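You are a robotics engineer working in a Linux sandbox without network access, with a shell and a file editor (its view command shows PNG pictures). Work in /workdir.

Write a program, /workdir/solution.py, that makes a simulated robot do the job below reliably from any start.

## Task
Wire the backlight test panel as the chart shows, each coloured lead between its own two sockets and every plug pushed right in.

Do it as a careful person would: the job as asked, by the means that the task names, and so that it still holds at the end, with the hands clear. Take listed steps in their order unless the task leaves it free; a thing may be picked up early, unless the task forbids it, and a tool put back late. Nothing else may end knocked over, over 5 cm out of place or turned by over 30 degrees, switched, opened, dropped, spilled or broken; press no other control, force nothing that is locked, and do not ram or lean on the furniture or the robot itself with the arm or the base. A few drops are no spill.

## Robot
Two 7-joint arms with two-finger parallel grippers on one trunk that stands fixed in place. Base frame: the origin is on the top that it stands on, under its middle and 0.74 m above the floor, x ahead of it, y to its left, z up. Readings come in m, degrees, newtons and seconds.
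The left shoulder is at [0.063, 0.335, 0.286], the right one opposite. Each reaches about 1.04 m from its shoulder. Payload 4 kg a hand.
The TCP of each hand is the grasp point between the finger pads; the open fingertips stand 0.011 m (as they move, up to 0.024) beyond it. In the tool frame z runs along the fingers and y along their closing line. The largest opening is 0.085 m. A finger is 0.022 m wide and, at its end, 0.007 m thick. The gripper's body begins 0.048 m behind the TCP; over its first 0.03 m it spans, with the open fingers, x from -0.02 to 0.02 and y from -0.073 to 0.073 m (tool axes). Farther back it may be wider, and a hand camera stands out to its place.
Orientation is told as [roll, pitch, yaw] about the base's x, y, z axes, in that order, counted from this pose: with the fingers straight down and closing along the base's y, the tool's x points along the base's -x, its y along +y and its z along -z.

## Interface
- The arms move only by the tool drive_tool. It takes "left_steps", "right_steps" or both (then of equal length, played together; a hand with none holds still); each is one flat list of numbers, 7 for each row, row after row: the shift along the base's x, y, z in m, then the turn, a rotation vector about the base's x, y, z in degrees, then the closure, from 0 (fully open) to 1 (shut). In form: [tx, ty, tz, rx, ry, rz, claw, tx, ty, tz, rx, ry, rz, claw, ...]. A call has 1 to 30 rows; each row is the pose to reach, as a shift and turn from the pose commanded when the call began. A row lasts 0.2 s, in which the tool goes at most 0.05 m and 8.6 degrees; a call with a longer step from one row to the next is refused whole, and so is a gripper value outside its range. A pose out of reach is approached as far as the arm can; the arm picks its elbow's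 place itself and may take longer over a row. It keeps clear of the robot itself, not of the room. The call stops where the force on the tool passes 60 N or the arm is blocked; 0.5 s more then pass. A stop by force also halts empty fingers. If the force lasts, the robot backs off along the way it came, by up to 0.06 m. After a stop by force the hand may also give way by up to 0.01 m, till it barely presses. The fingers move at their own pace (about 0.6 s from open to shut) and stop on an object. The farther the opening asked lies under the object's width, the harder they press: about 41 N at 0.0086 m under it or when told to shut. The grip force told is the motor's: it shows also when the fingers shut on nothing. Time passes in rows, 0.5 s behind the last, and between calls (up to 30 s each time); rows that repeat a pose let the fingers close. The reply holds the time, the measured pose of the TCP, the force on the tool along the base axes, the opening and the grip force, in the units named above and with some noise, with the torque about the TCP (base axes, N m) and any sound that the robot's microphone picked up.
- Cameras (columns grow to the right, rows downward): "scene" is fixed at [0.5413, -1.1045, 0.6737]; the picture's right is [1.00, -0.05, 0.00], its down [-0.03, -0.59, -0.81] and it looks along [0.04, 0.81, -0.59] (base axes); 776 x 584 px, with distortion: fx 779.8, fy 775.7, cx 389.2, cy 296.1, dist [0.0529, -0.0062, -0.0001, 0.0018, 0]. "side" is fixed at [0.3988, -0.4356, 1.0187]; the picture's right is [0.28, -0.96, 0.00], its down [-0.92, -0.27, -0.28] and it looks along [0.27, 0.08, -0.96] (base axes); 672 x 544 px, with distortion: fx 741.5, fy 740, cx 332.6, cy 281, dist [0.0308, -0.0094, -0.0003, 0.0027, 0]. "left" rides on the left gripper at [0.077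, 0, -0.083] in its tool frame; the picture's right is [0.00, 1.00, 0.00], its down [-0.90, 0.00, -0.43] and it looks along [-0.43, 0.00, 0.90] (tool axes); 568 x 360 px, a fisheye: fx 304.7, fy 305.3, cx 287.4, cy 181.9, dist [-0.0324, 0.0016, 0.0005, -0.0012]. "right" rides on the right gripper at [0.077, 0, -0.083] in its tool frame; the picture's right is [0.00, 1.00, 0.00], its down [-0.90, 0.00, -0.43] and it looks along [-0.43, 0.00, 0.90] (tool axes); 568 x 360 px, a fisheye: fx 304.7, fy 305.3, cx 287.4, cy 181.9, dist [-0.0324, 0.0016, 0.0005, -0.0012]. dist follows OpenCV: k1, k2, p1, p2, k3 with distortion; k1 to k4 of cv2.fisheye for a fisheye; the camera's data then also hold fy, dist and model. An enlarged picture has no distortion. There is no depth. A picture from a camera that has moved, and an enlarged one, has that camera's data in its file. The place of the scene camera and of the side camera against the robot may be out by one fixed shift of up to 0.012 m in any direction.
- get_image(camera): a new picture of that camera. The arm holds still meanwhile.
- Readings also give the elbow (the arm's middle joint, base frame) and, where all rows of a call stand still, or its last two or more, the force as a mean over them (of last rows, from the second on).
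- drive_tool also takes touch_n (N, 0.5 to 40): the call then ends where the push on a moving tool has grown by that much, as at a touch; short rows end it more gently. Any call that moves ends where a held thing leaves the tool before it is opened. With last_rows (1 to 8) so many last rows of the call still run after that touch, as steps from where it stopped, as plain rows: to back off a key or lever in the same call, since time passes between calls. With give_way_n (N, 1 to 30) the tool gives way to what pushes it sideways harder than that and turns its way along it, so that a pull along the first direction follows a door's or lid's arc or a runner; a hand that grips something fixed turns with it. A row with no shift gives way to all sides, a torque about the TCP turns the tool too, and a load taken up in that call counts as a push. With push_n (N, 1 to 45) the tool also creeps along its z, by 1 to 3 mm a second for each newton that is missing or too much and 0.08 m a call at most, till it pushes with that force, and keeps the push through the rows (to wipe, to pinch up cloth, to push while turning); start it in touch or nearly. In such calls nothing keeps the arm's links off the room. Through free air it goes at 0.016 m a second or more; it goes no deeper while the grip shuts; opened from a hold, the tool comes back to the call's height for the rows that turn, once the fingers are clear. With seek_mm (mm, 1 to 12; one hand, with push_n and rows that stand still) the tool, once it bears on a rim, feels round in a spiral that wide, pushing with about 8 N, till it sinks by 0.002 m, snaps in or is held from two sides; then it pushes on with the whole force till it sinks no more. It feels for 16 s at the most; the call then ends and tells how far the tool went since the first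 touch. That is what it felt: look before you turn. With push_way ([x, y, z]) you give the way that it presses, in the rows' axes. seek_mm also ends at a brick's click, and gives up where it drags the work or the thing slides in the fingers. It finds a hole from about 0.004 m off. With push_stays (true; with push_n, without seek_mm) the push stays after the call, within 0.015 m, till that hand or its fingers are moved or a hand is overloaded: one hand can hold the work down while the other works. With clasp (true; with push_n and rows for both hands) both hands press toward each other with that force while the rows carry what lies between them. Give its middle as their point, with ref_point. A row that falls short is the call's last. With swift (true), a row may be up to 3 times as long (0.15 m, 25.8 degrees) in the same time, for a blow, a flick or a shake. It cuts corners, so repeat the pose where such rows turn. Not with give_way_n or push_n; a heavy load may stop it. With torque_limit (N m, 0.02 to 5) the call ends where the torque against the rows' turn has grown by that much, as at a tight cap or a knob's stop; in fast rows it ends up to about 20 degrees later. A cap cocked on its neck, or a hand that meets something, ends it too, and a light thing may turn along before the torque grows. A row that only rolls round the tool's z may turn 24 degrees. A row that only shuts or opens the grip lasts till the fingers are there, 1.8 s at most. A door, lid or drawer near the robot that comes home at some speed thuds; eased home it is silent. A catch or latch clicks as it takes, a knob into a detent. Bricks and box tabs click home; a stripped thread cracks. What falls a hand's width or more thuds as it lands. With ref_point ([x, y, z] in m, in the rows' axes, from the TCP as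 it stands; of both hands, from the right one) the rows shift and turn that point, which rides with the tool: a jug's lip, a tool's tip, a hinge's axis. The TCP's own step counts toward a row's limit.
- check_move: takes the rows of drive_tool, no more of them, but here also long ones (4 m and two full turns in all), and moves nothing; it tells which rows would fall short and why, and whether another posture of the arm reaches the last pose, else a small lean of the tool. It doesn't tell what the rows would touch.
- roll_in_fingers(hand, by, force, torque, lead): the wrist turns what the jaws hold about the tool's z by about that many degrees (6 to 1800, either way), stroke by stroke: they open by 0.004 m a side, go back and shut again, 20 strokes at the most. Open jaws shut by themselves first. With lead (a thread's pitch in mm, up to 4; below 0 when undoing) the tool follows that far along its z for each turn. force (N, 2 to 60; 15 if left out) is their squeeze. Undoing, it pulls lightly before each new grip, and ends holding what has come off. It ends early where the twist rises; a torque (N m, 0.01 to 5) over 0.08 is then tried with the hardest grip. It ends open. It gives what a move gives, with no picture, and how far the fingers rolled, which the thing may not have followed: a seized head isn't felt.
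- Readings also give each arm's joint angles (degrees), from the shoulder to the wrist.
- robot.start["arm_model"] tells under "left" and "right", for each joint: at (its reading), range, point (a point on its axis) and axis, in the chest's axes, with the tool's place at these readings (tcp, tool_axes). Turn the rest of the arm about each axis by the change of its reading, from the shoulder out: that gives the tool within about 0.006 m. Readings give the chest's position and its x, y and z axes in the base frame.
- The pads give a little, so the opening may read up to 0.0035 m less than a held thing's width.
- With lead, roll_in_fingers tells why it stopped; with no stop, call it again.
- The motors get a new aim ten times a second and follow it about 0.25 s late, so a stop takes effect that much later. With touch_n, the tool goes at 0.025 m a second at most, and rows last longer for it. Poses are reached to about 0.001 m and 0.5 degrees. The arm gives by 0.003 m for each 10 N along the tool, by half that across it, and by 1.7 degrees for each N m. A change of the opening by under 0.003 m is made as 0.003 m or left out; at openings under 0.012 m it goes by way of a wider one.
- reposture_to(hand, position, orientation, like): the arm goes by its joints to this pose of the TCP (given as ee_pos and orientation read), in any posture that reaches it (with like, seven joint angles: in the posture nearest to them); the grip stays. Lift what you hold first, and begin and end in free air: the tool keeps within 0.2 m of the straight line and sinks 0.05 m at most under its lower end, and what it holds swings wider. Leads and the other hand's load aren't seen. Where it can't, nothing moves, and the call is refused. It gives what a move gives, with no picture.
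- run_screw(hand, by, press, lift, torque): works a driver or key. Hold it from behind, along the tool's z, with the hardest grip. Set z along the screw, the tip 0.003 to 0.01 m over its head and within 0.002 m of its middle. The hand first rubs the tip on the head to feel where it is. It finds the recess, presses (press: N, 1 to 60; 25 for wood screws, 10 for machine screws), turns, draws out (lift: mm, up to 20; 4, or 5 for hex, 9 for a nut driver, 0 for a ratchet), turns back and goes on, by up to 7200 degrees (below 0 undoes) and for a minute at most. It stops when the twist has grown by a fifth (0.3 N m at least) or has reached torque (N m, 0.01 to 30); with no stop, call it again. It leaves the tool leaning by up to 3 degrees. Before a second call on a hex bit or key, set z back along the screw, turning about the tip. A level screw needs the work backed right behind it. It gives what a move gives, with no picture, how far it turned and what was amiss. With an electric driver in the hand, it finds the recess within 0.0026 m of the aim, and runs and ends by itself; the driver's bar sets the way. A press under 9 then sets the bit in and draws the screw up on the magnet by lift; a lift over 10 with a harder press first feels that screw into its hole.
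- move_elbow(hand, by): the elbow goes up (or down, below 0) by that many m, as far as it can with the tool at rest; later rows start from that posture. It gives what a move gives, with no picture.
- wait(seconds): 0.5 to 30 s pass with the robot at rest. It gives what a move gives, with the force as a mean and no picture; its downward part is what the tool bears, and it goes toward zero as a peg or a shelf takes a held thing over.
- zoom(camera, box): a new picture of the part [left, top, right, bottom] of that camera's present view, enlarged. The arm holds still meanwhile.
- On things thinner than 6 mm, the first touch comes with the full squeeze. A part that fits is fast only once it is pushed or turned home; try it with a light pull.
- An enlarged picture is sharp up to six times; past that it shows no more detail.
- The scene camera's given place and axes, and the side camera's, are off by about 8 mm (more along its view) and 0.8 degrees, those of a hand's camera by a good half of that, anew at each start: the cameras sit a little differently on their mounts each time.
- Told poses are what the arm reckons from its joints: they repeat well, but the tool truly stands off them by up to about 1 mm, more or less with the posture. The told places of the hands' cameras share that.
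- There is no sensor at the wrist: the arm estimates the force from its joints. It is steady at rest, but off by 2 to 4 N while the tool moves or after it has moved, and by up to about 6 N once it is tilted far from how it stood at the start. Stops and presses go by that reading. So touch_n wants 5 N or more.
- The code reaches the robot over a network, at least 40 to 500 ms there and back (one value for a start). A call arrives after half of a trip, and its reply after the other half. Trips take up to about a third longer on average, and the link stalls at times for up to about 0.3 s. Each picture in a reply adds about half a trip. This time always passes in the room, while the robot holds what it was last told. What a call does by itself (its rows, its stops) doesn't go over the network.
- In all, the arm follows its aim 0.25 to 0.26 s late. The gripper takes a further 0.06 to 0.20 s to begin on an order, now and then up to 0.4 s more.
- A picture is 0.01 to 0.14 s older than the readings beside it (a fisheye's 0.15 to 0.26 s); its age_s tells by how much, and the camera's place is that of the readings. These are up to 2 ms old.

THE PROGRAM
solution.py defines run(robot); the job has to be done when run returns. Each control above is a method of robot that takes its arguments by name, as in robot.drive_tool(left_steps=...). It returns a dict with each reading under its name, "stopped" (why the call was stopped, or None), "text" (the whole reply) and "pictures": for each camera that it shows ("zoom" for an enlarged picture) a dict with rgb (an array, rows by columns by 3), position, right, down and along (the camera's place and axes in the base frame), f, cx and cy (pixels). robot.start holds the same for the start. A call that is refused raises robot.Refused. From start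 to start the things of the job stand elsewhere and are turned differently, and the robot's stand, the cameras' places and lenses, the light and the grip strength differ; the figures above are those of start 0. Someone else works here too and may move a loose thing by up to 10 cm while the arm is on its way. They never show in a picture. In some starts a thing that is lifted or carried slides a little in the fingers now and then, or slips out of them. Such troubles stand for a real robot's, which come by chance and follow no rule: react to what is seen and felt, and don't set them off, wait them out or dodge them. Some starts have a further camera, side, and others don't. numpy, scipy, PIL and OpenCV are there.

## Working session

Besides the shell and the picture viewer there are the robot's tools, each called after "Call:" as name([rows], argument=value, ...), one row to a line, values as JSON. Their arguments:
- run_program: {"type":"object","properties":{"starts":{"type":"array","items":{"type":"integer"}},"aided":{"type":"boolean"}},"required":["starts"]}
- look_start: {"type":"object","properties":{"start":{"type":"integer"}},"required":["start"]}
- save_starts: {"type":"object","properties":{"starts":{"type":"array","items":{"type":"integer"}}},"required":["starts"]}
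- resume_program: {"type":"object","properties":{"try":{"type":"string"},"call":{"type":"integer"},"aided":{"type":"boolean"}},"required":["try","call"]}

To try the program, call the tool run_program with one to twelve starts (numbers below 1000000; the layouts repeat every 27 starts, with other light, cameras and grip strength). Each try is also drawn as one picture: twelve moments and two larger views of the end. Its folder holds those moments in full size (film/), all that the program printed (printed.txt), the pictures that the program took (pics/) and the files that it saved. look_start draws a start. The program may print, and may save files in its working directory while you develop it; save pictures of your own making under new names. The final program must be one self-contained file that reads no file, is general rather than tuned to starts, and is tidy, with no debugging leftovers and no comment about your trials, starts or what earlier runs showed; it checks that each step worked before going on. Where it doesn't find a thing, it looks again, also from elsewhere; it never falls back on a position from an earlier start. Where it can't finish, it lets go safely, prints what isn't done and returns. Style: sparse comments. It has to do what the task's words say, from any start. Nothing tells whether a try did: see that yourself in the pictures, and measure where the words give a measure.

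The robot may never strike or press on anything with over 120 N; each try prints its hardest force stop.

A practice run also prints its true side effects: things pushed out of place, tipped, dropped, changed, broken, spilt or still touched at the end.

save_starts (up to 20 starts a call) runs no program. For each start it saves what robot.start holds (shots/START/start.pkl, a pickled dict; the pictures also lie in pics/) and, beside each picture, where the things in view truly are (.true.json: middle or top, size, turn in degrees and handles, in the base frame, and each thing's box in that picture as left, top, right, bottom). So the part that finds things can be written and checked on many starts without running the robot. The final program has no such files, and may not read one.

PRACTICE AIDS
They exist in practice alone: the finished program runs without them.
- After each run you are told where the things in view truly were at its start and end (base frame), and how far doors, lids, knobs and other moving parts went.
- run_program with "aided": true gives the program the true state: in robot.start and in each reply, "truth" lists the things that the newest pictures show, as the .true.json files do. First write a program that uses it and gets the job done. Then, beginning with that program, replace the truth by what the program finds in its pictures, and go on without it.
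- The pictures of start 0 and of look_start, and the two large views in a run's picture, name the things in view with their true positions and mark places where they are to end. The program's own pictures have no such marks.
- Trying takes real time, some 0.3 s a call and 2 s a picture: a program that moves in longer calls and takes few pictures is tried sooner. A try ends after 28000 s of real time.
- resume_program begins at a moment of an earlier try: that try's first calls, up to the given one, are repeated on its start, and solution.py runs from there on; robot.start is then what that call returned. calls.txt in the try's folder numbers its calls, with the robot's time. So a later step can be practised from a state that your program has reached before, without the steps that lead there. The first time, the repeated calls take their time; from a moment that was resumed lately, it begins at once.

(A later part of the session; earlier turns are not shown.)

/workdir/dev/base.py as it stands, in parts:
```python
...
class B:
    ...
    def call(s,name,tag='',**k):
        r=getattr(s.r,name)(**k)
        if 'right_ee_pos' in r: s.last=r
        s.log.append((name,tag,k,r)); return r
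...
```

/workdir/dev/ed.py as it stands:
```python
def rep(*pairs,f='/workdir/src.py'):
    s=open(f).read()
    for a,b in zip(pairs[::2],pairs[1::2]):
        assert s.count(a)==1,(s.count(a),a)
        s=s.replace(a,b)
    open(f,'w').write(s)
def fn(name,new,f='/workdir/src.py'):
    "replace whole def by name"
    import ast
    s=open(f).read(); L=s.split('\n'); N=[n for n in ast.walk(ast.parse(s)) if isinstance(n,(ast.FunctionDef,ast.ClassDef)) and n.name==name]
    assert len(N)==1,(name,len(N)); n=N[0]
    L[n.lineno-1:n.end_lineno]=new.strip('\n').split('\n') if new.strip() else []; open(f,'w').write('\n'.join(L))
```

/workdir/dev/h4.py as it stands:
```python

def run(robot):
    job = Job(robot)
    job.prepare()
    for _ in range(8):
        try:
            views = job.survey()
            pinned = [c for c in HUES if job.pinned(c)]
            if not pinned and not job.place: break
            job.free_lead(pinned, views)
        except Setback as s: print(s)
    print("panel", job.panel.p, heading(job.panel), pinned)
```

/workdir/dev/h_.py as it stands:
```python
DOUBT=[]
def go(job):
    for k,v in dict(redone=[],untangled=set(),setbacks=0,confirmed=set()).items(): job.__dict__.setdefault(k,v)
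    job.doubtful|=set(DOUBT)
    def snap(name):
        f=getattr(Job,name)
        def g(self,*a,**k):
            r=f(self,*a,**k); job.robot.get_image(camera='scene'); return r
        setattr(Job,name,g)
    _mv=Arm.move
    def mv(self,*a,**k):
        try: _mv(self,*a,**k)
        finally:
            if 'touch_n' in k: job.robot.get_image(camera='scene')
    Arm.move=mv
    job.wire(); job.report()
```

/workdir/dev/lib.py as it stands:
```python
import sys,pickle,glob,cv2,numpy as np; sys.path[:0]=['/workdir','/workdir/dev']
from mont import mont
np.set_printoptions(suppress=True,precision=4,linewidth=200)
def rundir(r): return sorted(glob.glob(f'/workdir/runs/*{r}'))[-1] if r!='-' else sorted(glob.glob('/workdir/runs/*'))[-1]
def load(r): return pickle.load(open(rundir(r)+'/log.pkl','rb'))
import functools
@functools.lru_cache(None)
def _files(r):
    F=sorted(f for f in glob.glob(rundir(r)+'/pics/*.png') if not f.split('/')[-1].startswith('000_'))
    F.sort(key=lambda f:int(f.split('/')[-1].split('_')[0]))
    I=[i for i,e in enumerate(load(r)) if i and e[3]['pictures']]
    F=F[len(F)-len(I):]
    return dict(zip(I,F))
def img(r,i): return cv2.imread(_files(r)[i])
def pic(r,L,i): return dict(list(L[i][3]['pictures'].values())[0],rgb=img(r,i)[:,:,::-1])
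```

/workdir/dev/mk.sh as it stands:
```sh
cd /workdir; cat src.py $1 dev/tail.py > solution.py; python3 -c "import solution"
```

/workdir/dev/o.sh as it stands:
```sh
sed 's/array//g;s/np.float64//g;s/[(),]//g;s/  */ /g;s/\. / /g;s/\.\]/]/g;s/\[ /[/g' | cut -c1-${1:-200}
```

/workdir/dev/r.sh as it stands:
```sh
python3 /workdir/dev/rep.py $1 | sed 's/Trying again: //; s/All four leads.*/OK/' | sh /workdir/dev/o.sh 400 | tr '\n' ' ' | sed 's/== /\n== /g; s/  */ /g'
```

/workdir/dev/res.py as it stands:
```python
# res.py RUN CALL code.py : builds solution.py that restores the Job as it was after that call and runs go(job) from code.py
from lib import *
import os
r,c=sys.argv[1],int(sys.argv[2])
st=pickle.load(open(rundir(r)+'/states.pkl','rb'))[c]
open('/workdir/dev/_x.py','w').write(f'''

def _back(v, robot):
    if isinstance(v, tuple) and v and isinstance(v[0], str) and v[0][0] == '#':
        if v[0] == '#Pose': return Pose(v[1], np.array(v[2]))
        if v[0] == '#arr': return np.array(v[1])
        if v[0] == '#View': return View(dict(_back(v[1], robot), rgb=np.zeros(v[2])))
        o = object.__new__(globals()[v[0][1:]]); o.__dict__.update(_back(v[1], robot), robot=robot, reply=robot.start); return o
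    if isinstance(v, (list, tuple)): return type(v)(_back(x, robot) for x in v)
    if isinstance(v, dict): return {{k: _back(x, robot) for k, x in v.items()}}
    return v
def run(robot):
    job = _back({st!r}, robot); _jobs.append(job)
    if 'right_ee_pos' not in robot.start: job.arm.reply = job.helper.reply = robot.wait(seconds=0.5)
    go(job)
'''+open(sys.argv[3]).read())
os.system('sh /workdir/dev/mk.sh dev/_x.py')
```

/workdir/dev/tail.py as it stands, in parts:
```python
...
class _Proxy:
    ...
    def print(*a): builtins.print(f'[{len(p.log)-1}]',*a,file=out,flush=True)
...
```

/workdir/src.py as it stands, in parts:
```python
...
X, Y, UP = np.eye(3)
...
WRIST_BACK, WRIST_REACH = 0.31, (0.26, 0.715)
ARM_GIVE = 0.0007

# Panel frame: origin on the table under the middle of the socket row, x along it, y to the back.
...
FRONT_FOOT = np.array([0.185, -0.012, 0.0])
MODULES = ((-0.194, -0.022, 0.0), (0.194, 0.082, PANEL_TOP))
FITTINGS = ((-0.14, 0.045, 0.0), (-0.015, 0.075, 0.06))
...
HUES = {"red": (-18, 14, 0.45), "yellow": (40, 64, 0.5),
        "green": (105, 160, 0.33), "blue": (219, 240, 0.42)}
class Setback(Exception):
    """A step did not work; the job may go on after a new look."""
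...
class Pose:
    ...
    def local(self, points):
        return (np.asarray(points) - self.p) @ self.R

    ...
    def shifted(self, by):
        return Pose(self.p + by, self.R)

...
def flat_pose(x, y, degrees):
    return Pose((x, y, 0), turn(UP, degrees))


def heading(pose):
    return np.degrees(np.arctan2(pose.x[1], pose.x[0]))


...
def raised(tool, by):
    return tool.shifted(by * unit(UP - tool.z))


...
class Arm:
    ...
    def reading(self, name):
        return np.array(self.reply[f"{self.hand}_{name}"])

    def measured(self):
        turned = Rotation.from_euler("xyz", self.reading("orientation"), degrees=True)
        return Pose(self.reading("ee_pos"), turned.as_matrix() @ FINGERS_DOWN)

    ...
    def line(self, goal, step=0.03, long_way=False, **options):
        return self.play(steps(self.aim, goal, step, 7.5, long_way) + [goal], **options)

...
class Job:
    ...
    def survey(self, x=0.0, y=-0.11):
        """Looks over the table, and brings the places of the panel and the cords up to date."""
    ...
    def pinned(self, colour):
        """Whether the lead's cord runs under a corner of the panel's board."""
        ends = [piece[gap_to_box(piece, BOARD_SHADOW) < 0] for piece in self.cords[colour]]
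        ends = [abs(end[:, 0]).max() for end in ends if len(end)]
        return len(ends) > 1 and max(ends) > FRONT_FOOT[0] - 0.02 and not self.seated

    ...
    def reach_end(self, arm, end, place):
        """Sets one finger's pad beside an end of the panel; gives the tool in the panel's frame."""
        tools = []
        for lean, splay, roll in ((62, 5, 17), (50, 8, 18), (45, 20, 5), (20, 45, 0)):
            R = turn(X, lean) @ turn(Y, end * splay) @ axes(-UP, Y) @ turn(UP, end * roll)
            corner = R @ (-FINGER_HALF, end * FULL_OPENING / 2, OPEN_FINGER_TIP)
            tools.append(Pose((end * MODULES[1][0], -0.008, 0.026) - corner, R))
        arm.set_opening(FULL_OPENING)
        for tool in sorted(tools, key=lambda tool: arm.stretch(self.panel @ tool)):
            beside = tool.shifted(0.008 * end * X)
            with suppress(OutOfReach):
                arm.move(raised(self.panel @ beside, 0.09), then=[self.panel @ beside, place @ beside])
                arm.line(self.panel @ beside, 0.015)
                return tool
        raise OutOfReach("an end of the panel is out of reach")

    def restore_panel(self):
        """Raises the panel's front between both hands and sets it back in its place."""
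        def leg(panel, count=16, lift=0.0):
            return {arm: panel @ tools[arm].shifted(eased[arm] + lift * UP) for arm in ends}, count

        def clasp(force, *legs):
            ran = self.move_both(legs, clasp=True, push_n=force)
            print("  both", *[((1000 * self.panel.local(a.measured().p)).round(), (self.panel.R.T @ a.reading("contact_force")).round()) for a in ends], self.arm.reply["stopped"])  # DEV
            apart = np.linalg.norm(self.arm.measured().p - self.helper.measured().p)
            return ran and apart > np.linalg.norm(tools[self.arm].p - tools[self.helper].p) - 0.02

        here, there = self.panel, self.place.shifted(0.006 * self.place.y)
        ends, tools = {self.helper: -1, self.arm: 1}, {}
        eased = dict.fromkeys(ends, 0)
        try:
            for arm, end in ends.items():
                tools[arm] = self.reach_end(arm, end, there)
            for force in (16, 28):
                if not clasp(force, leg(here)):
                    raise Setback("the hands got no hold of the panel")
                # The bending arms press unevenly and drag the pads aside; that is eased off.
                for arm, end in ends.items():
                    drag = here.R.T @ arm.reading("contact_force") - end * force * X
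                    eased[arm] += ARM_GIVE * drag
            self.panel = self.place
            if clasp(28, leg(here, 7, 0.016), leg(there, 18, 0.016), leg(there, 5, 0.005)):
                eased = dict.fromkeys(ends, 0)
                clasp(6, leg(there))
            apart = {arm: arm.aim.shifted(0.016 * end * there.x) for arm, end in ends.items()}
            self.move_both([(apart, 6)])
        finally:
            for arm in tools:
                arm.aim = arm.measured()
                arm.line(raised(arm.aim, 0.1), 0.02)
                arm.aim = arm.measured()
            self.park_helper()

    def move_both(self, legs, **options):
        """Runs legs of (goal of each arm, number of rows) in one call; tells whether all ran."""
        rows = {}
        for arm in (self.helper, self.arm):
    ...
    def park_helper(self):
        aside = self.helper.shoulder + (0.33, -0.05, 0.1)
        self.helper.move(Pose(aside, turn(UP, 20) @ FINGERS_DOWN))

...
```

```bash
cd /workdir/dev; ls -d ../runs/033*; for s in 137 140 143 147 148 159; do ls ../runs/033_start$s 2>&1 | head -3; done; df -h /workdir | tail -1; du -sh ../runs; free -g | head -2; sh r.sh 033
```

```text
../runs/033_start135
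../runs/033_start137
../runs/033_start138
../runs/033_start139
../runs/033_start140
../runs/033_start143
../runs/033_start144
../runs/033_start146
../runs/033_start147
../runs/033_start148
../runs/033_start149
../runs/033_start159
out.txt
pics
printed.txt
out.txt
pics
printed.txt
out.txt
pics
printed.txt
out.txt
pics
printed.txt
out.txt
pics
printed.txt
out.txt
pics
printed.txt
/dev/vda        252G  6.6G   75G   9% /
5.1G	../runs
               total        used        free      shared  buff/cache   available
Mem:               3           0           3           0           0           3

== 033_start135 44:y6-1mm13N 86:y3-0mm20N 128:b5-1mm22N 171:b10mm20N 212:r00mm18N 253:r2-1mm21N 295:g7-1mm18N 338:g4-0mm15N [395] OK 
== 033_start137 44:b1-0mm23N 89:b5-1mm20N 133:y3-1mm15N 176:y6-1mm19N 220:r2-1mm24N 264:r0 
== 033_start138 44:y6-1mm21N 88:y31mm22N 131:b10mm18N 173:b5-1mm20N 216:r01mm22N 259:r2-0mm18N 301:g7-1mm19N 344:g4-1mm20N [403] OK 
== 033_start139 44:r0-0mm19N 86:r2<slid 0.76 1mm 1d><nohole>-1mm24N 135:y6-0mm18N 178:y3-0mm18N 219:b5-0mm18N 262:b1-0mm18N 303:g7-0mm16N 345:g40mm19N [403] OK 
== 033_start140 44:y3<slid 0.79 1mm 1d><nohole>-0mm15N 94:y6-1mm18N 137:b5-1mm22N 181:b1 
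== 033_start143 44:y3<nohole>-1mm23N 96:y60mm19N 140:b5-0mm18N 183:b1-0mm19N 225:r0-1mm16N 266:r2 
== 033_start144 44:b1-0mm23N 88:b5-1mm22N 131:y60mm14N 172:y3-0mm20N 214:g4 250:r0-0mm17N 291:r2<slid 1.0 2mm 23d><slid 1.0 1mm 24d>-6mm48N NOSNAP i2[6.4] i2[6.46.6] i2[6.46.66.8]4mm45N NOSNAP i2[6.2] i2[6.26.7] i2[6.26.76.6] [380] pull [1.5 2.7 -1.7] 0.0124 -0mm21N 414:g7-0mm13N 455:g4-0mm15N [512] OK 
== 033_start146 44:y3<nohole>-0mm22N 92:y6-0mm24N 137:b5-0mm17N 179:b11mm18N 220:r00mm23N 262:r20mm20N 304:g7-0mm20N 348:g4-0mm23N [407] OK 
== 033_start147 44:y3-0mm21N 87:y6-0mm16N 130:b5-1mm22N 174:b1-0mm19N 
== 033_start148 44:y30mm19N 86:y60mm22N 130:b50mm22N 174:b10mm24N 216:r0-0mm23N 258:r20mm20N 
== 033_start149 44:y30mm22N 88:y6-0mm12N 129:b11mm16N 171:b5-1mm13N 212:r00mm21N 254:r2-0mm21N 296:g7-0mm14N 338:g42mm23N [397] OK 
== 033_start159 [44] free 0.0 ['yellow'] [61] turn -87 -43 [63] turn -87 0 [64] draw [-5.5047 7.0646 -3.8 ] None [79] free 0.055 ['yellow'] [87] both [-170 -10 63] [-19 -2 5] [157 -13 54] [14 6 -3] None [88] both [-169 -10 62] [-31 -0 6] [157 -12 54] [24 4 -2] None [89] both [-159 -12 67] [-0 -2 -2] [168 -23 56] [-1 -1 -0] stopped in row 24 right hand: the arm was blocked [106] free 0.02 ['yellow'] [123] turn -25 -25 [124] turn -25 0 [125] draw [-3.7651 6.3753 -4 ] None [140] free 0.044 ['yellow'] [148] both [-170 -11 62] [-19 -3 4] [157 -10 55] [14 7 -4] None [149] both [-169 -10 62] [-31 -1 4] [157 -12 54] [23 3 -2] None [150] both [-155 -13 65] [1 -2 -2] [171 -33 55] [-0 -0 -0] stopped in row 21 right hand: the arm was blocke [167] free 0.031 ['yellow'] [184] turn -11 -11 [185] turn -11 0 [186] draw [-4.5793 5.8549 -4.4 ] None [201] free 0.047 ['yellow'] [209] both [-170 -10 62] [-18 -4 4] [157 -11 55] [15 6 -3] None [210] both [-170 -10 62]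 [-29 -1 6] [157 -11 54] [25 6 -3] None [211] both [-151 -13 64] [1 -1 -1] [174 -38 54] [-2 -0 1] stopped in row 19 right hand: the arm was blocke [228] free 0.036 ['yellow'] [236] there is no room to grip a yellow plug. [241] free 0.035 ['yellow'] [258] turn -8 -8 [259] turn -8 0 [260] draw [-2.7911 5.519 -3.9 ] None [275] free 0.048 ['yellow'] [283] both [-170 -10 62] [-19 -2 5] [157 -12 54] [15 6 -3] None [284] both [-169 -9 61] [-30 -1 4] [157 -13 53] [24 4 -3] None [285] both [-148 -12 63] [2 -3 -1] [177 -40 53] [-1 0 0] stopped in row 19 right hand: the arm was blocke [302] free 0.037 ['yellow'] [310] there is no room to grip a yellow plug. 315:y3 [323] there is no room to grip a yellow plug. 328:y6 
```

```bash
cd /workdir/dev && dmesg 2>/dev/null | grep -i "kill" | tail -8 | cut -c1-220; cat ../runs/033_start159/printed.txt | tail -3; nproc; free -m | head -2; cat > h5.py <<'E'
def go(job):
    job.arm.still = job.helper.still = True
    self = job
    def leg(panel, count=16, lift=0.0):
        return {arm: panel @ tools[arm].shifted(eased[arm] + lift * UP) for arm in ends}, count
    def clasp(force, *legs):
        ran = self.move_both(legs, clasp=True, push_n=force)
        q=job.robot.get_image(camera='scene')
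        T=[(t['centre'][2],t['tilt']) for t in q['truth'] if 'panel' in str(t.get('name'))]
        print("  both", force, *[((1000 * self.panel.local(a.measured().p)).round(), (self.panel.R.T @ a.reading("contact_force")).round()) for a in ends], str(self.arm.reply["stopped"])[:30],T)
        return ran
    here, there = self.panel, self.place.shifted(0.006 * self.place.y)
    ends, tools = {self.helper: -1, self.arm: 1}, {}
    eased = dict.fromkeys(ends, 0)
    for arm, end in ends.items():
        tools[arm] = self.reach_end(arm, end, there)
        print((1000*tools[arm].p).round(), tools[arm].z, arm.reading('joint angles'))
    for force in (12, 16, 20, 24):
        for _ in range(2):
            clasp(force, leg(here))
            for arm, end in ends.items():
                eased[arm] += ARM_GIVE * (here.R.T @ arm.reading("contact_force") - end * force * X)
        print('eased',[(1000*e).round() for e in eased.values()])
        if force > 12:
            for lift in (0.008,0.012,0.016):
                clasp(force, leg(here, 8, lift))
E
python3 res.py 031_start132 65 /workdir/dev/h5.py
```

```text
2
               total        used        free      shared  buff/cache   available
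Mem:            3984         320        3717          13         141        3664
```

Call:
resume_program(try="031_start132", call=65, aided=true)

```text
start 132: the program ran to its end; ended at 143 s after 41 calls; force stops 0; side effects: tl panel is still touched; picture: runs/034_start132/film.png
truly, at the start (base frame, m): red patch lead middle [0.501, -0.333, 0.004]; red banana plug middle [0.388, -0.195, 0.006], turned -165.0 degrees; red banana plug middle [0.611, -0.474, 0.006], turned 80.0 degrees; yellow patch lead middle [0.765, -0.389, 0.003]; yellow banana plug middle [0.607, -0.305, 0.006], turned -179.0 degrees; yellow banana plug middle [0.923, -0.472, 0.006], turned 154.0 degrees; green patch lead middle [0.644, -0.487, 0.005]; green banana plug middle [0.477, -0.476, 0.006], turned 45.0 degrees; green banana plug middle [0.802, -0.565, 0.006], turned -145.0 degrees; blue patch lead middle [0.547, -0.386, 0.003]; blue banana plug middle [0.387, -0.307, 0.006], turned 168.0 degrees; blue banana plug middle [0.707, -0.465, 0.006], turned 165.0 degrees
truly, at the end (base frame, m): red patch lead middle [0.501, -0.333, 0.004]; red banana plug middle [0.388, -0.195, 0.006], turned -165.0 degrees; red banana plug middle [0.611, -0.474, 0.006], turned 80.0 degrees; yellow patch lead middle [0.724, -0.422, 0.003]; yellow banana plug middle [0.602, -0.303, 0.006], turned 122.0 degrees; yellow banana plug middle [0.765, -0.573, 0.007], turned -61.0 degrees; green patch lead middle [0.644, -0.487, 0.006]; green banana plug middle [0.477, -0.476, 0.006], turned 45.0 degrees; green banana plug middle [0.802, -0.565, 0.006], turned -178.0 degrees; blue patch lead middle [0.547, -0.386, 0.003]; blue banana plug middle [0.387, -0.307, 0.006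], turned 168.0 degrees; blue banana plug middle [0.707, -0.465, 0.006], turned 165.0 degrees; backlight test panel middle [0.685, -0.284, 0.031], turned -53.0 degrees; green lithium cell middle [0.937, -0.623, 0.038], turned -33.0 degrees; green lithium cell middle [0.906, -0.654, 0.038], turned -70.0 degrees; wiring chart middle [0.837, -0.153, 0.133], turned -45.0 degrees
```

```bash
cd /workdir && cat runs/034*/out.txt | sh dev/o.sh 200
```

```text
[4] [-172 -11 65] [0.7071 0.2418 -0.6645] [41.9 52.5 -14.8 101.1 135.5 30 155 ]
[7] [158 -10 53] [-0.0872 0.8796 -0.4677] [-53.6 78.3 -47.7 74.3 -31.1 31.1 93.5]
[9] both 12 [-170 -10 63] [-16 0 4] [158 -11 54] [10 7 -6] None [0.028 0]
[11] both 12 [-170 -10 64] [-12 1 -0] [157 -10 52] [11 -2 -0] None [0.028 0]
[11] eased [[-3 1 3] [-2 4 -5]]
[13] both 16 [-170 -10 63] [-17 0 2] [157 -11 53] [15 4 -2] None [0.028 0]
[15] both 16 [-170 -10 63] [-17 -0 0] [157 -10 52] [14 1 1] None [0.028 0]
[15] eased [[-4 1 4] [-5 7 -6]]
[17] both 16 [-171 -9 66] [-14 0 -8] [157 -11 53] [18 2 -11] None [0.028 0]
[19] both 16 [-172 -9 70] [-13 -0 -6] [156 -11 54] [19 -0 -13] None [0.029 1]
[21] both 16 [-172 -9 75] [-14 2 -6] [156 -11 58] [17 2 -12] None [0.028 0]
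[23] both 20 [-171 -9 71] [-22 0 9] [156 -9 55] [16 -0 3] None [0.028 0]
[25] both 20 [-172 -9 71] [-18 0 1] [155 -9 54] [21 2 -2] None [0.028 0]
[25] eased [[-5 1 12] [-6 9 -5]]
[27] both 20 [-172 -9 72] [-18 0 -8] [155 -9 55] [21 2 -9] None [0.028 0]
[29] both 20 [-172 -9 76] [-17 0 -8] [155 -10 56] [21 1 -11] None [0.029 1]
[31] both 20 [-173 -8 80] [-18 1 -9] [155 -10 59] [21 4 -13] None [0.03 2]
[33] both 24 [-172 -9 76] [-29 -1 12] [154 -10 55] [19 -2 3] None [0.028 0]
[35] both 24 [-172 -9 77] [-21 -0 1] [154 -10 55] [26 3 -3] None [0.028 0]
[35] eased [[-6 0 21] [-8 10 -5]]
[37] both 24 [-172 -9 77] [-23 2 -8] [154 -10 55] [24 0 -9] None [0.028 0]
[39] both 24 [-172 -9 79] [-26 2 -9] [154 -10 56] [24 4 -12] None [0.029 1]
[41] both 24 [-173 -8 84] [-24 4 -11] [154 -9 60] [24 5 -14] None [0.031 3]
```

```bash
cd /workdir/dev && cat > e33.py <<'E'
from ed import *
fn('restore_panel', '''    def restore_panel(self):
        """Takes the panel between both hands and sets it back in its place."""
        there = self.place.shifted(0.008 * self.place.y)
        tools = {}
        try:
            for arm, end in ((self.helper, -1), (self.arm, 1)):
                tools[arm] = self.reach_end(arm, end, there)
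            self.carry_panel(tools, self.panel, there)
            self.panel = self.place
            apart = {arm: arm.aim.shifted(np.copysign(0.016, tool.p[0]) * there.x)
                     for arm, tool in tools.items()}
            self.move_both([(apart, 6)])
        finally:
            for arm in tools:
                arm.aim = arm.measured()
                arm.line(raised(arm.aim, 0.1), 0.02)
                arm.aim = arm.measured()
            self.park_helper()

    def carry_panel(self, tools, here, there):
        """Moves the panel with its front raised, so that the front feet clear a cord."""
        def leg(panel, count=16, lift=0.0):
            return {arm: panel @ tools[arm].shifted(eased[arm] + lift * UP) for arm in tools}, count

        def clasp(force, *legs):
            ran = self.move_both(legs, clasp=True, push_n=force)
            print("  both", *[((1000 * self.place.local(a.measured().p)).round(), (self.panel.R.T @ a.reading("contact_force")).round()) for a in tools], str(self.arm.reply["stopped"])[:30])  # DEV
            apart = np.linalg.norm(self.arm.measured().p - self.helper.measured().p)
            return ran and apart > np.linalg.norm(tools[self.arm].p - tools[self.helper].p) - 0.02

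        eased = {arm: np.zeros(3) for arm in tools}
        for force, lift in ((16, 0), (CLASP, 0), (CLASP, LIFT)):
            if not clasp(force, leg(here, lift=lift)):
                raise Setback("the hands got no hold of the panel")
            # The arms bend: that drags the pads aside and eats up part of the lift.
            for arm, tool in tools.items():
                drag = here.R.T @ arm.reading("contact_force") - np.copysign(force, tool.p[0]) * X
                short = max(0, tool.p[2] + 0.01 - arm.measured().p[2])
                eased[arm] += short * UP if lift else ARM_GIVE * drag
        if clasp(CLASP, leg(here, 5, LIFT), leg(there, 20, LIFT), leg(there, 5)):
            eased = dict.fromkeys(tools, 0)
            clasp(6, leg(there))
''')
rep('ARM_GIVE = 0.0007\n','ARM_GIVE, CLASP, LIFT = 0.0007, 25, 0.015\n')
E
python3 e33.py; cat > h2.py <<'E'
def go(job):
    job.arm.still = job.helper.still = True
    try: job.restore_panel()
    except Setback as s: print(s)
    views = job.survey()
    print("panel", 1000*job.place.local(job.panel.p), heading(job.panel)-heading(job.place), [c for c in HUES if job.pinned(c)])
E
python3 res.py 031_start132 65 /workdir/dev/h2.py
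```

```text
(no output)
```

Call:
resume_program(try="031_start132", call=65, aided=true)

```text
start 132: the program ran to its end; ended at 128 s after 23 calls; force stops 0; side effects: none; picture: runs/035_start132/film.png
truly, at the start (base frame, m): red patch lead middle [0.501, -0.333, 0.004]; red banana plug middle [0.388, -0.195, 0.006], turned -165.0 degrees; red banana plug middle [0.611, -0.474, 0.006], turned 80.0 degrees; yellow patch lead middle [0.765, -0.389, 0.003]; yellow banana plug middle [0.607, -0.305, 0.006], turned -179.0 degrees; yellow banana plug middle [0.923, -0.472, 0.006], turned 154.0 degrees; green patch lead middle [0.644, -0.487, 0.005]; green banana plug middle [0.477, -0.476, 0.006], turned 45.0 degrees; green banana plug middle [0.802, -0.565, 0.006], turned -145.0 degrees; blue patch lead middle [0.547, -0.386, 0.003]; blue banana plug middle [0.387, -0.307, 0.006], turned 168.0 degrees; blue banana plug middle [0.707, -0.465, 0.006], turned 165.0 degrees
truly, at the end (base frame, m): red patch lead middle [0.501, -0.333, 0.004]; red banana plug middle [0.388, -0.195, 0.006], turned -165.0 degrees; red banana plug middle [0.611, -0.474, 0.006], turned 80.0 degrees; yellow patch lead middle [0.725, -0.422, 0.003]; yellow banana plug middle [0.604, -0.303, 0.006], turned 129.0 degrees; yellow banana plug middle [0.765, -0.573, 0.007], turned -125.0 degrees; green patch lead middle [0.644, -0.487, 0.006]; green banana plug middle [0.477, -0.476, 0.006], turned 45.0 degrees; green banana plug middle [0.802, -0.565, 0.006], turned -173.0 degrees; blue patch lead middle [0.547, -0.386, 0.003]; blue banana plug middle [0.387, -0.307, 0.006], turned 168.0 degrees; blue banana plug middle [0.707, -0.465, 0.006],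 turned 165.0 degrees; backlight test panel middle [0.714, -0.274, 0.028], turned -45.0 degrees
```

```bash
cd /workdir && cat runs/035*/out.txt | sh dev/o.sh 200; cd dev; python3 res.py 031_start114 64 /workdir/dev/h2.py
```

```text
[8] both [-181 -13 63] [-20 -0 4] [142 -62 53] [14 7 -8] None
[9] both [-181 -13 62] [-27 1 5] [142 -61 52] [21 4 -3] None
[10] both [-181 -11 68] [-24 5 -10] [142 -60 57] [24 1 -11] None
[11] both [-166 -9 75] [-28 -6 8] [160 -6 55] [26 -0 -4] None
[12] both [-168 -7 66] [-1 1 0] [161 -1 55] [10 3 -5] None
[23] panel [2.8322 0.7189 0 ] -0.12822325119643097 []
```

Call:
resume_program(try="031_start114", call=64, aided=true)

```text
start 114: the program ran to its end; ended at 133 s after 24 calls; force stops 0; side effects: none; picture: runs/036_start114/film.png
truly, at the start (base frame, m): red patch lead middle [0.722, -0.446, 0.003]; red banana plug middle [0.582, -0.336, 0.006], turned 109.0 degrees; red banana plug middle [0.862, -0.557, 0.006], turned 121.0 degrees; yellow patch lead middle [0.603, -0.234, 0.003]; yellow banana plug middle [0.517, -0.077, 0.006], turned 119.0 degrees; yellow banana plug middle [0.69, -0.39, 0.006], turned 111.0 degrees; green patch lead middle [0.529, -0.382, 0.003]; green banana plug middle [0.419, -0.241, 0.006], turned 90.0 degrees; green banana plug middle [0.639, -0.522, 0.006], turned 83.0 degrees; blue patch lead middle [0.605, -0.432, 0.003]; blue banana plug middle [0.484, -0.3, 0.006], turned -148.0 degrees; blue banana plug middle [0.728, -0.561, 0.006], turned 145.0 degrees
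truly, at the end (base frame, m): red patch lead middle [0.722, -0.446, 0.003]; red banana plug middle [0.582, -0.336, 0.006], turned 126.0 degrees; red banana plug middle [0.862, -0.557, 0.006], turned 133.0 degrees; yellow patch lead middle [0.589, -0.244, 0.004]; yellow banana plug middle [0.454, -0.209, 0.008], turned 32.0 degrees; yellow banana plug middle [0.688, -0.387, 0.006], turned 130.0 degrees; green patch lead middle [0.529, -0.382, 0.003]; green banana plug middle [0.42, -0.241, 0.006], turned 54.0 degrees; green banana plug middle [0.639, -0.522, 0.006], turned 74.0 degrees; blue patch lead middle [0.605, -0.432, 0.003]; blue banana plug middle [0.484, -0.3, 0.006], turned 54.0 degrees; blue banana plug middle [0.728, -0.561, 0.006], turned 145.0 degrees; backlight test panel middle [0.708, -0.276, 0.03], turned -46.0 degrees
```

```bash
cd /workdir && cat runs/036*/out.txt | sh dev/o.sh 200
```

```text
[9] both [-159 -67 62] [-18 -0 6] [165 -18 54] [16 4 -4] None
[10] both [-159 -67 61] [-26 1 4] [165 -21 54] [22 2 -3] None
[11] both [-160 -65 72] [-24 2 -7] [164 -21 62] [26 -1 -10] None
[12] both [-170 -1 72] [-32 -0 12] [157 -10 59] [19 -8 6] None
[13] both [-172 2 66] [-6 1 3] [158 -6 53] [4 -2 -1] None
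[24] panel [-0.1178 -1.9235 0 ] -0.777274342917778 ['yellow']
```

```bash
cd /workdir/dev && cat > h5.py <<'E'
def go(job):
    job.arm.still = job.helper.still = True
    self = job
    def leg(panel, count=16, lift=0.0):
        return {arm: panel @ tools[arm].shifted(eased[arm] + lift * UP) for arm in ends}, count
    def clasp(force, *legs):
        ran = self.move_both(legs, clasp=True, push_n=force)
        q=job.robot.get_image(camera='scene')
        T=[(t['centre'][2],t['tilt'],t['yaw']) for t in q['truth'] if 'panel' in str(t.get('name'))]
        print("  both", force, *[((1000 * self.place.local(a.measured().p)).round(), (self.panel.R.T @ a.reading("contact_force")).round()) for a in ends], str(self.arm.reply["stopped"])[:30],T)
        return ran
    here, there = self.panel, self.place.shifted(0.006 * self.place.y)
    ends, tools = {self.helper: -1, self.arm: 1}, {}
    eased = dict.fromkeys(ends, 0)
    for arm, end in ends.items():
        tools[arm] = self.reach_end(arm, end, there)
        print((1000*tools[arm].p).round(), tools[arm].z, arm.reading('joint angles'), (self.panel.R.T @ arm.reading("contact_force")).round())
    for force in (16, F):
        clasp(force, leg(here))
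        for arm, end in ends.items():
            eased[arm] += ARM_GIVE * (here.R.T @ arm.reading("contact_force") - end * force * X)
    print('eased',[(1000*e).round() for e in eased.values()])
    for lift in (0.009,0.012,0.015):
        clasp(F, leg(here, 8, lift))
    for t in (0.33,0.66,1):
        P=flat_pose(*(here.p+t*(there.p-here.p))[:2], heading(here)+t*(heading(there)-heading(here)))
        if not clasp(F, leg(P, 8, lift)): break
E
(echo F=25; cat h5.py) > h_.py; python3 res.py 031_start114 64 /workdir/dev/h_.py
```

```text
(no output)
```

Call:
resume_program(try="031_start114", call=64, aided=true)

```text
start 114: the program ran to its end; ended at 118 s after 24 calls; force stops 0; side effects: tl panel is still touched; picture: runs/037_start114/film.png
truly, at the start (base frame, m): red patch lead middle [0.722, -0.446, 0.003]; red banana plug middle [0.582, -0.336, 0.006], turned 109.0 degrees; red banana plug middle [0.862, -0.557, 0.006], turned 121.0 degrees; yellow patch lead middle [0.603, -0.234, 0.003]; yellow banana plug middle [0.517, -0.077, 0.006], turned 119.0 degrees; yellow banana plug middle [0.69, -0.39, 0.006], turned 111.0 degrees; green patch lead middle [0.529, -0.382, 0.003]; green banana plug middle [0.419, -0.241, 0.006], turned 90.0 degrees; green banana plug middle [0.639, -0.522, 0.006], turned 83.0 degrees; blue patch lead middle [0.605, -0.432, 0.003]; blue banana plug middle [0.484, -0.3, 0.006], turned -148.0 degrees; blue banana plug middle [0.728, -0.561, 0.006], turned 145.0 degrees
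truly, at the end (base frame, m): red patch lead middle [0.722, -0.446, 0.003]; red banana plug middle [0.582, -0.336, 0.006], turned 126.0 degrees; red banana plug middle [0.862, -0.557, 0.006], turned 133.0 degrees; yellow patch lead middle [0.587, -0.245, 0.004]; yellow banana plug middle [0.452, -0.211, 0.008], turned 32.0 degrees; yellow banana plug middle [0.688, -0.387, 0.006], turned 145.0 degrees; green patch lead middle [0.529, -0.382, 0.003]; green banana plug middle [0.42, -0.241, 0.006], turned 53.0 degrees; green banana plug middle [0.639, -0.522, 0.006], turned 74.0 degrees; blue patch lead middle [0.605, -0.432, 0.003]; blue banana plug middle [0.484, -0.3, 0.006], turned 54.0 degrees; blue banana plug middle [0.728, -0.561, 0.006], turned 145.0 degrees; backlight test panel middle [0.707, -0.277, 0.03], turned -45.0 degrees; green lithium cell middle [0.937, -0.623, 0.038], turned -33.0 degrees; wiring chart middle [0.835, -0.147, 0.133], turned -46.0 degrees; green lithium cell middle [0.906, -0.654, 0.038], turned -70.0 degrees
```

```bash
cd /workdir && cat runs/037*/out.txt | sh dev/o.sh 200
```

```text
[5] [-172 -11 65] [0.7071 0.2418 -0.6645] [87.9 63.8 44.7 86.8 0.2 7.5 -121.1] [1 -0 1]
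[8] [158 -10 53] [-0.0872 0.8796 -0.4677] [-43.7 94.3 -74.5 37.1 15.2 63.8 71.3] [-2 -0 -2]
[10] both 16 [-159 -68 62] [-18 -0 5] [165 -18 54] [18 5 -5] None [0.028 0 -36.0]
[12] both 25 [-158 -68 62] [-26 1 4] [165 -19 54] [22 3 -1] None [0.028 0 -36.0]
[12] eased [[-1 1 6] [-1 5 -4]]
[14] both 25 [-159 -67 66] [-24 0 -7] [165 -21 56] [25 0 -10] None [0.029 1 -37.0]
[16] both 25 [-159 -66 68] [-24 1 -7] [164 -20 58] [26 1 -10] None [0.031 2 -37.0]
[18] both 25 [-160 -66 70] [-25 2 -7] [164 -20 61] [23 -0 -9] None [0.032 4 -37.0]
[20] both 25 [-163 -49 73] [-26 -5 -3] [162 -18 63] [19 -6 -8] None [0.03 2 -39.0]
[22] both 25 [-167 -27 73] [-27 -2 -4] [160 -15 65] [22 -7 -5] None [0.03 2 -42.0]
[24] both 25 [-169 -2 73] [-28 -2 -3] [157 -12 66] [21 -7 -4] None [0.03 2 -45.0]
```

```bash
cd /workdir/dev
cat > e34.py <<'E'
from ed import *
rep('''        if clasp(CLASP, leg(here, 5, LIFT), leg(there, 20, LIFT), leg(there, 5)):
''','''        # Swinging about one rear foot first asks the least friction of the pads.
        swung = there.shifted(min(here(REAR_FEET) - there(REAR_FEET), key=np.linalg.norm))
        if clasp(CLASP, leg(here, 5, LIFT), leg(swung, 14, LIFT), leg(there, 6, LIFT), leg(there, 5)):
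''','0.0007, 25, 0.015','0.0007, 27, 0.015',
'''MODULES = ((''','''REAR_FEET = [(-0.185, 0.072, 0.0), (0.185, 0.072, 0.0)]
MODULES = ((''','-0.008, 0.026)','-0.01, 0.026)')
E
python3 e34.py; python3 res.py 031_start114 64 /workdir/dev/h2.py
```

```text
(no output)
```

Call:
resume_program(try="031_start114", call=64, aided=true)

```text
start 114: the program ran to its end; ended at 134 s after 29 calls; force stops 0; side effects: none; picture: runs/038_start114/film.png
truly, at the start (base frame, m): red patch lead middle [0.722, -0.446, 0.003]; red banana plug middle [0.582, -0.336, 0.006], turned 109.0 degrees; red banana plug middle [0.862, -0.557, 0.006], turned 121.0 degrees; yellow patch lead middle [0.603, -0.234, 0.003]; yellow banana plug middle [0.517, -0.077, 0.006], turned 119.0 degrees; yellow banana plug middle [0.69, -0.39, 0.006], turned 111.0 degrees; green patch lead middle [0.529, -0.382, 0.003]; green banana plug middle [0.419, -0.241, 0.006], turned 90.0 degrees; green banana plug middle [0.639, -0.522, 0.006], turned 83.0 degrees; blue patch lead middle [0.605, -0.432, 0.003]; blue banana plug middle [0.484, -0.3, 0.006], turned -148.0 degrees; blue banana plug middle [0.728, -0.561, 0.006], turned 145.0 degrees
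truly, at the end (base frame, m): red patch lead middle [0.722, -0.446, 0.003]; red banana plug middle [0.582, -0.336, 0.006], turned 113.0 degrees; red banana plug middle [0.862, -0.557, 0.006], turned 127.0 degrees; yellow patch lead middle [0.572, -0.269, 0.004]; yellow banana plug middle [0.42, -0.242, 0.018], turned 37.0 degrees; yellow banana plug middle [0.691, -0.393, 0.006], turned -161.0 degrees; green patch lead middle [0.529, -0.382, 0.003]; green banana plug middle [0.42, -0.241, 0.006], turned 29.0 degrees; green banana plug middle [0.639, -0.522, 0.006], turned 74.0 degrees; blue patch lead middle [0.605, -0.432, 0.003]; blue banana plug middle [0.484, -0.3, 0.006], turned 54.0 degrees; blue banana plug middle [0.728, -0.561, 0.006], turned 145.0 degrees; backlight test panel middle [0.712, -0.282, 0.028], turned -46.0 degrees; wiring chart middle [0.835, -0.147, 0.133], turned -46.0 degrees
```

```bash
cd /workdir && cat runs/038*/out.txt | sh dev/o.sh 200; sh dev/mk.sh dev/h4.py
```

```text
[9] both [-159 -69 63] [-18 0 6] [165 -20 54] [16 5 -4] None
[10] both [-158 -68 62] [-28 1 3] [165 -23 53] [24 2 -3] None
[11] both [-159 -66 70] [-28 2 -8] [164 -24 61] [28 -1 -10] None
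[12] both [-162 3 71] [-33 3 12] [134 -2 69] [5 -1 18] None
[29] panel [7.5049 -3.6703 0 ] -0.6826642547346466 []
```

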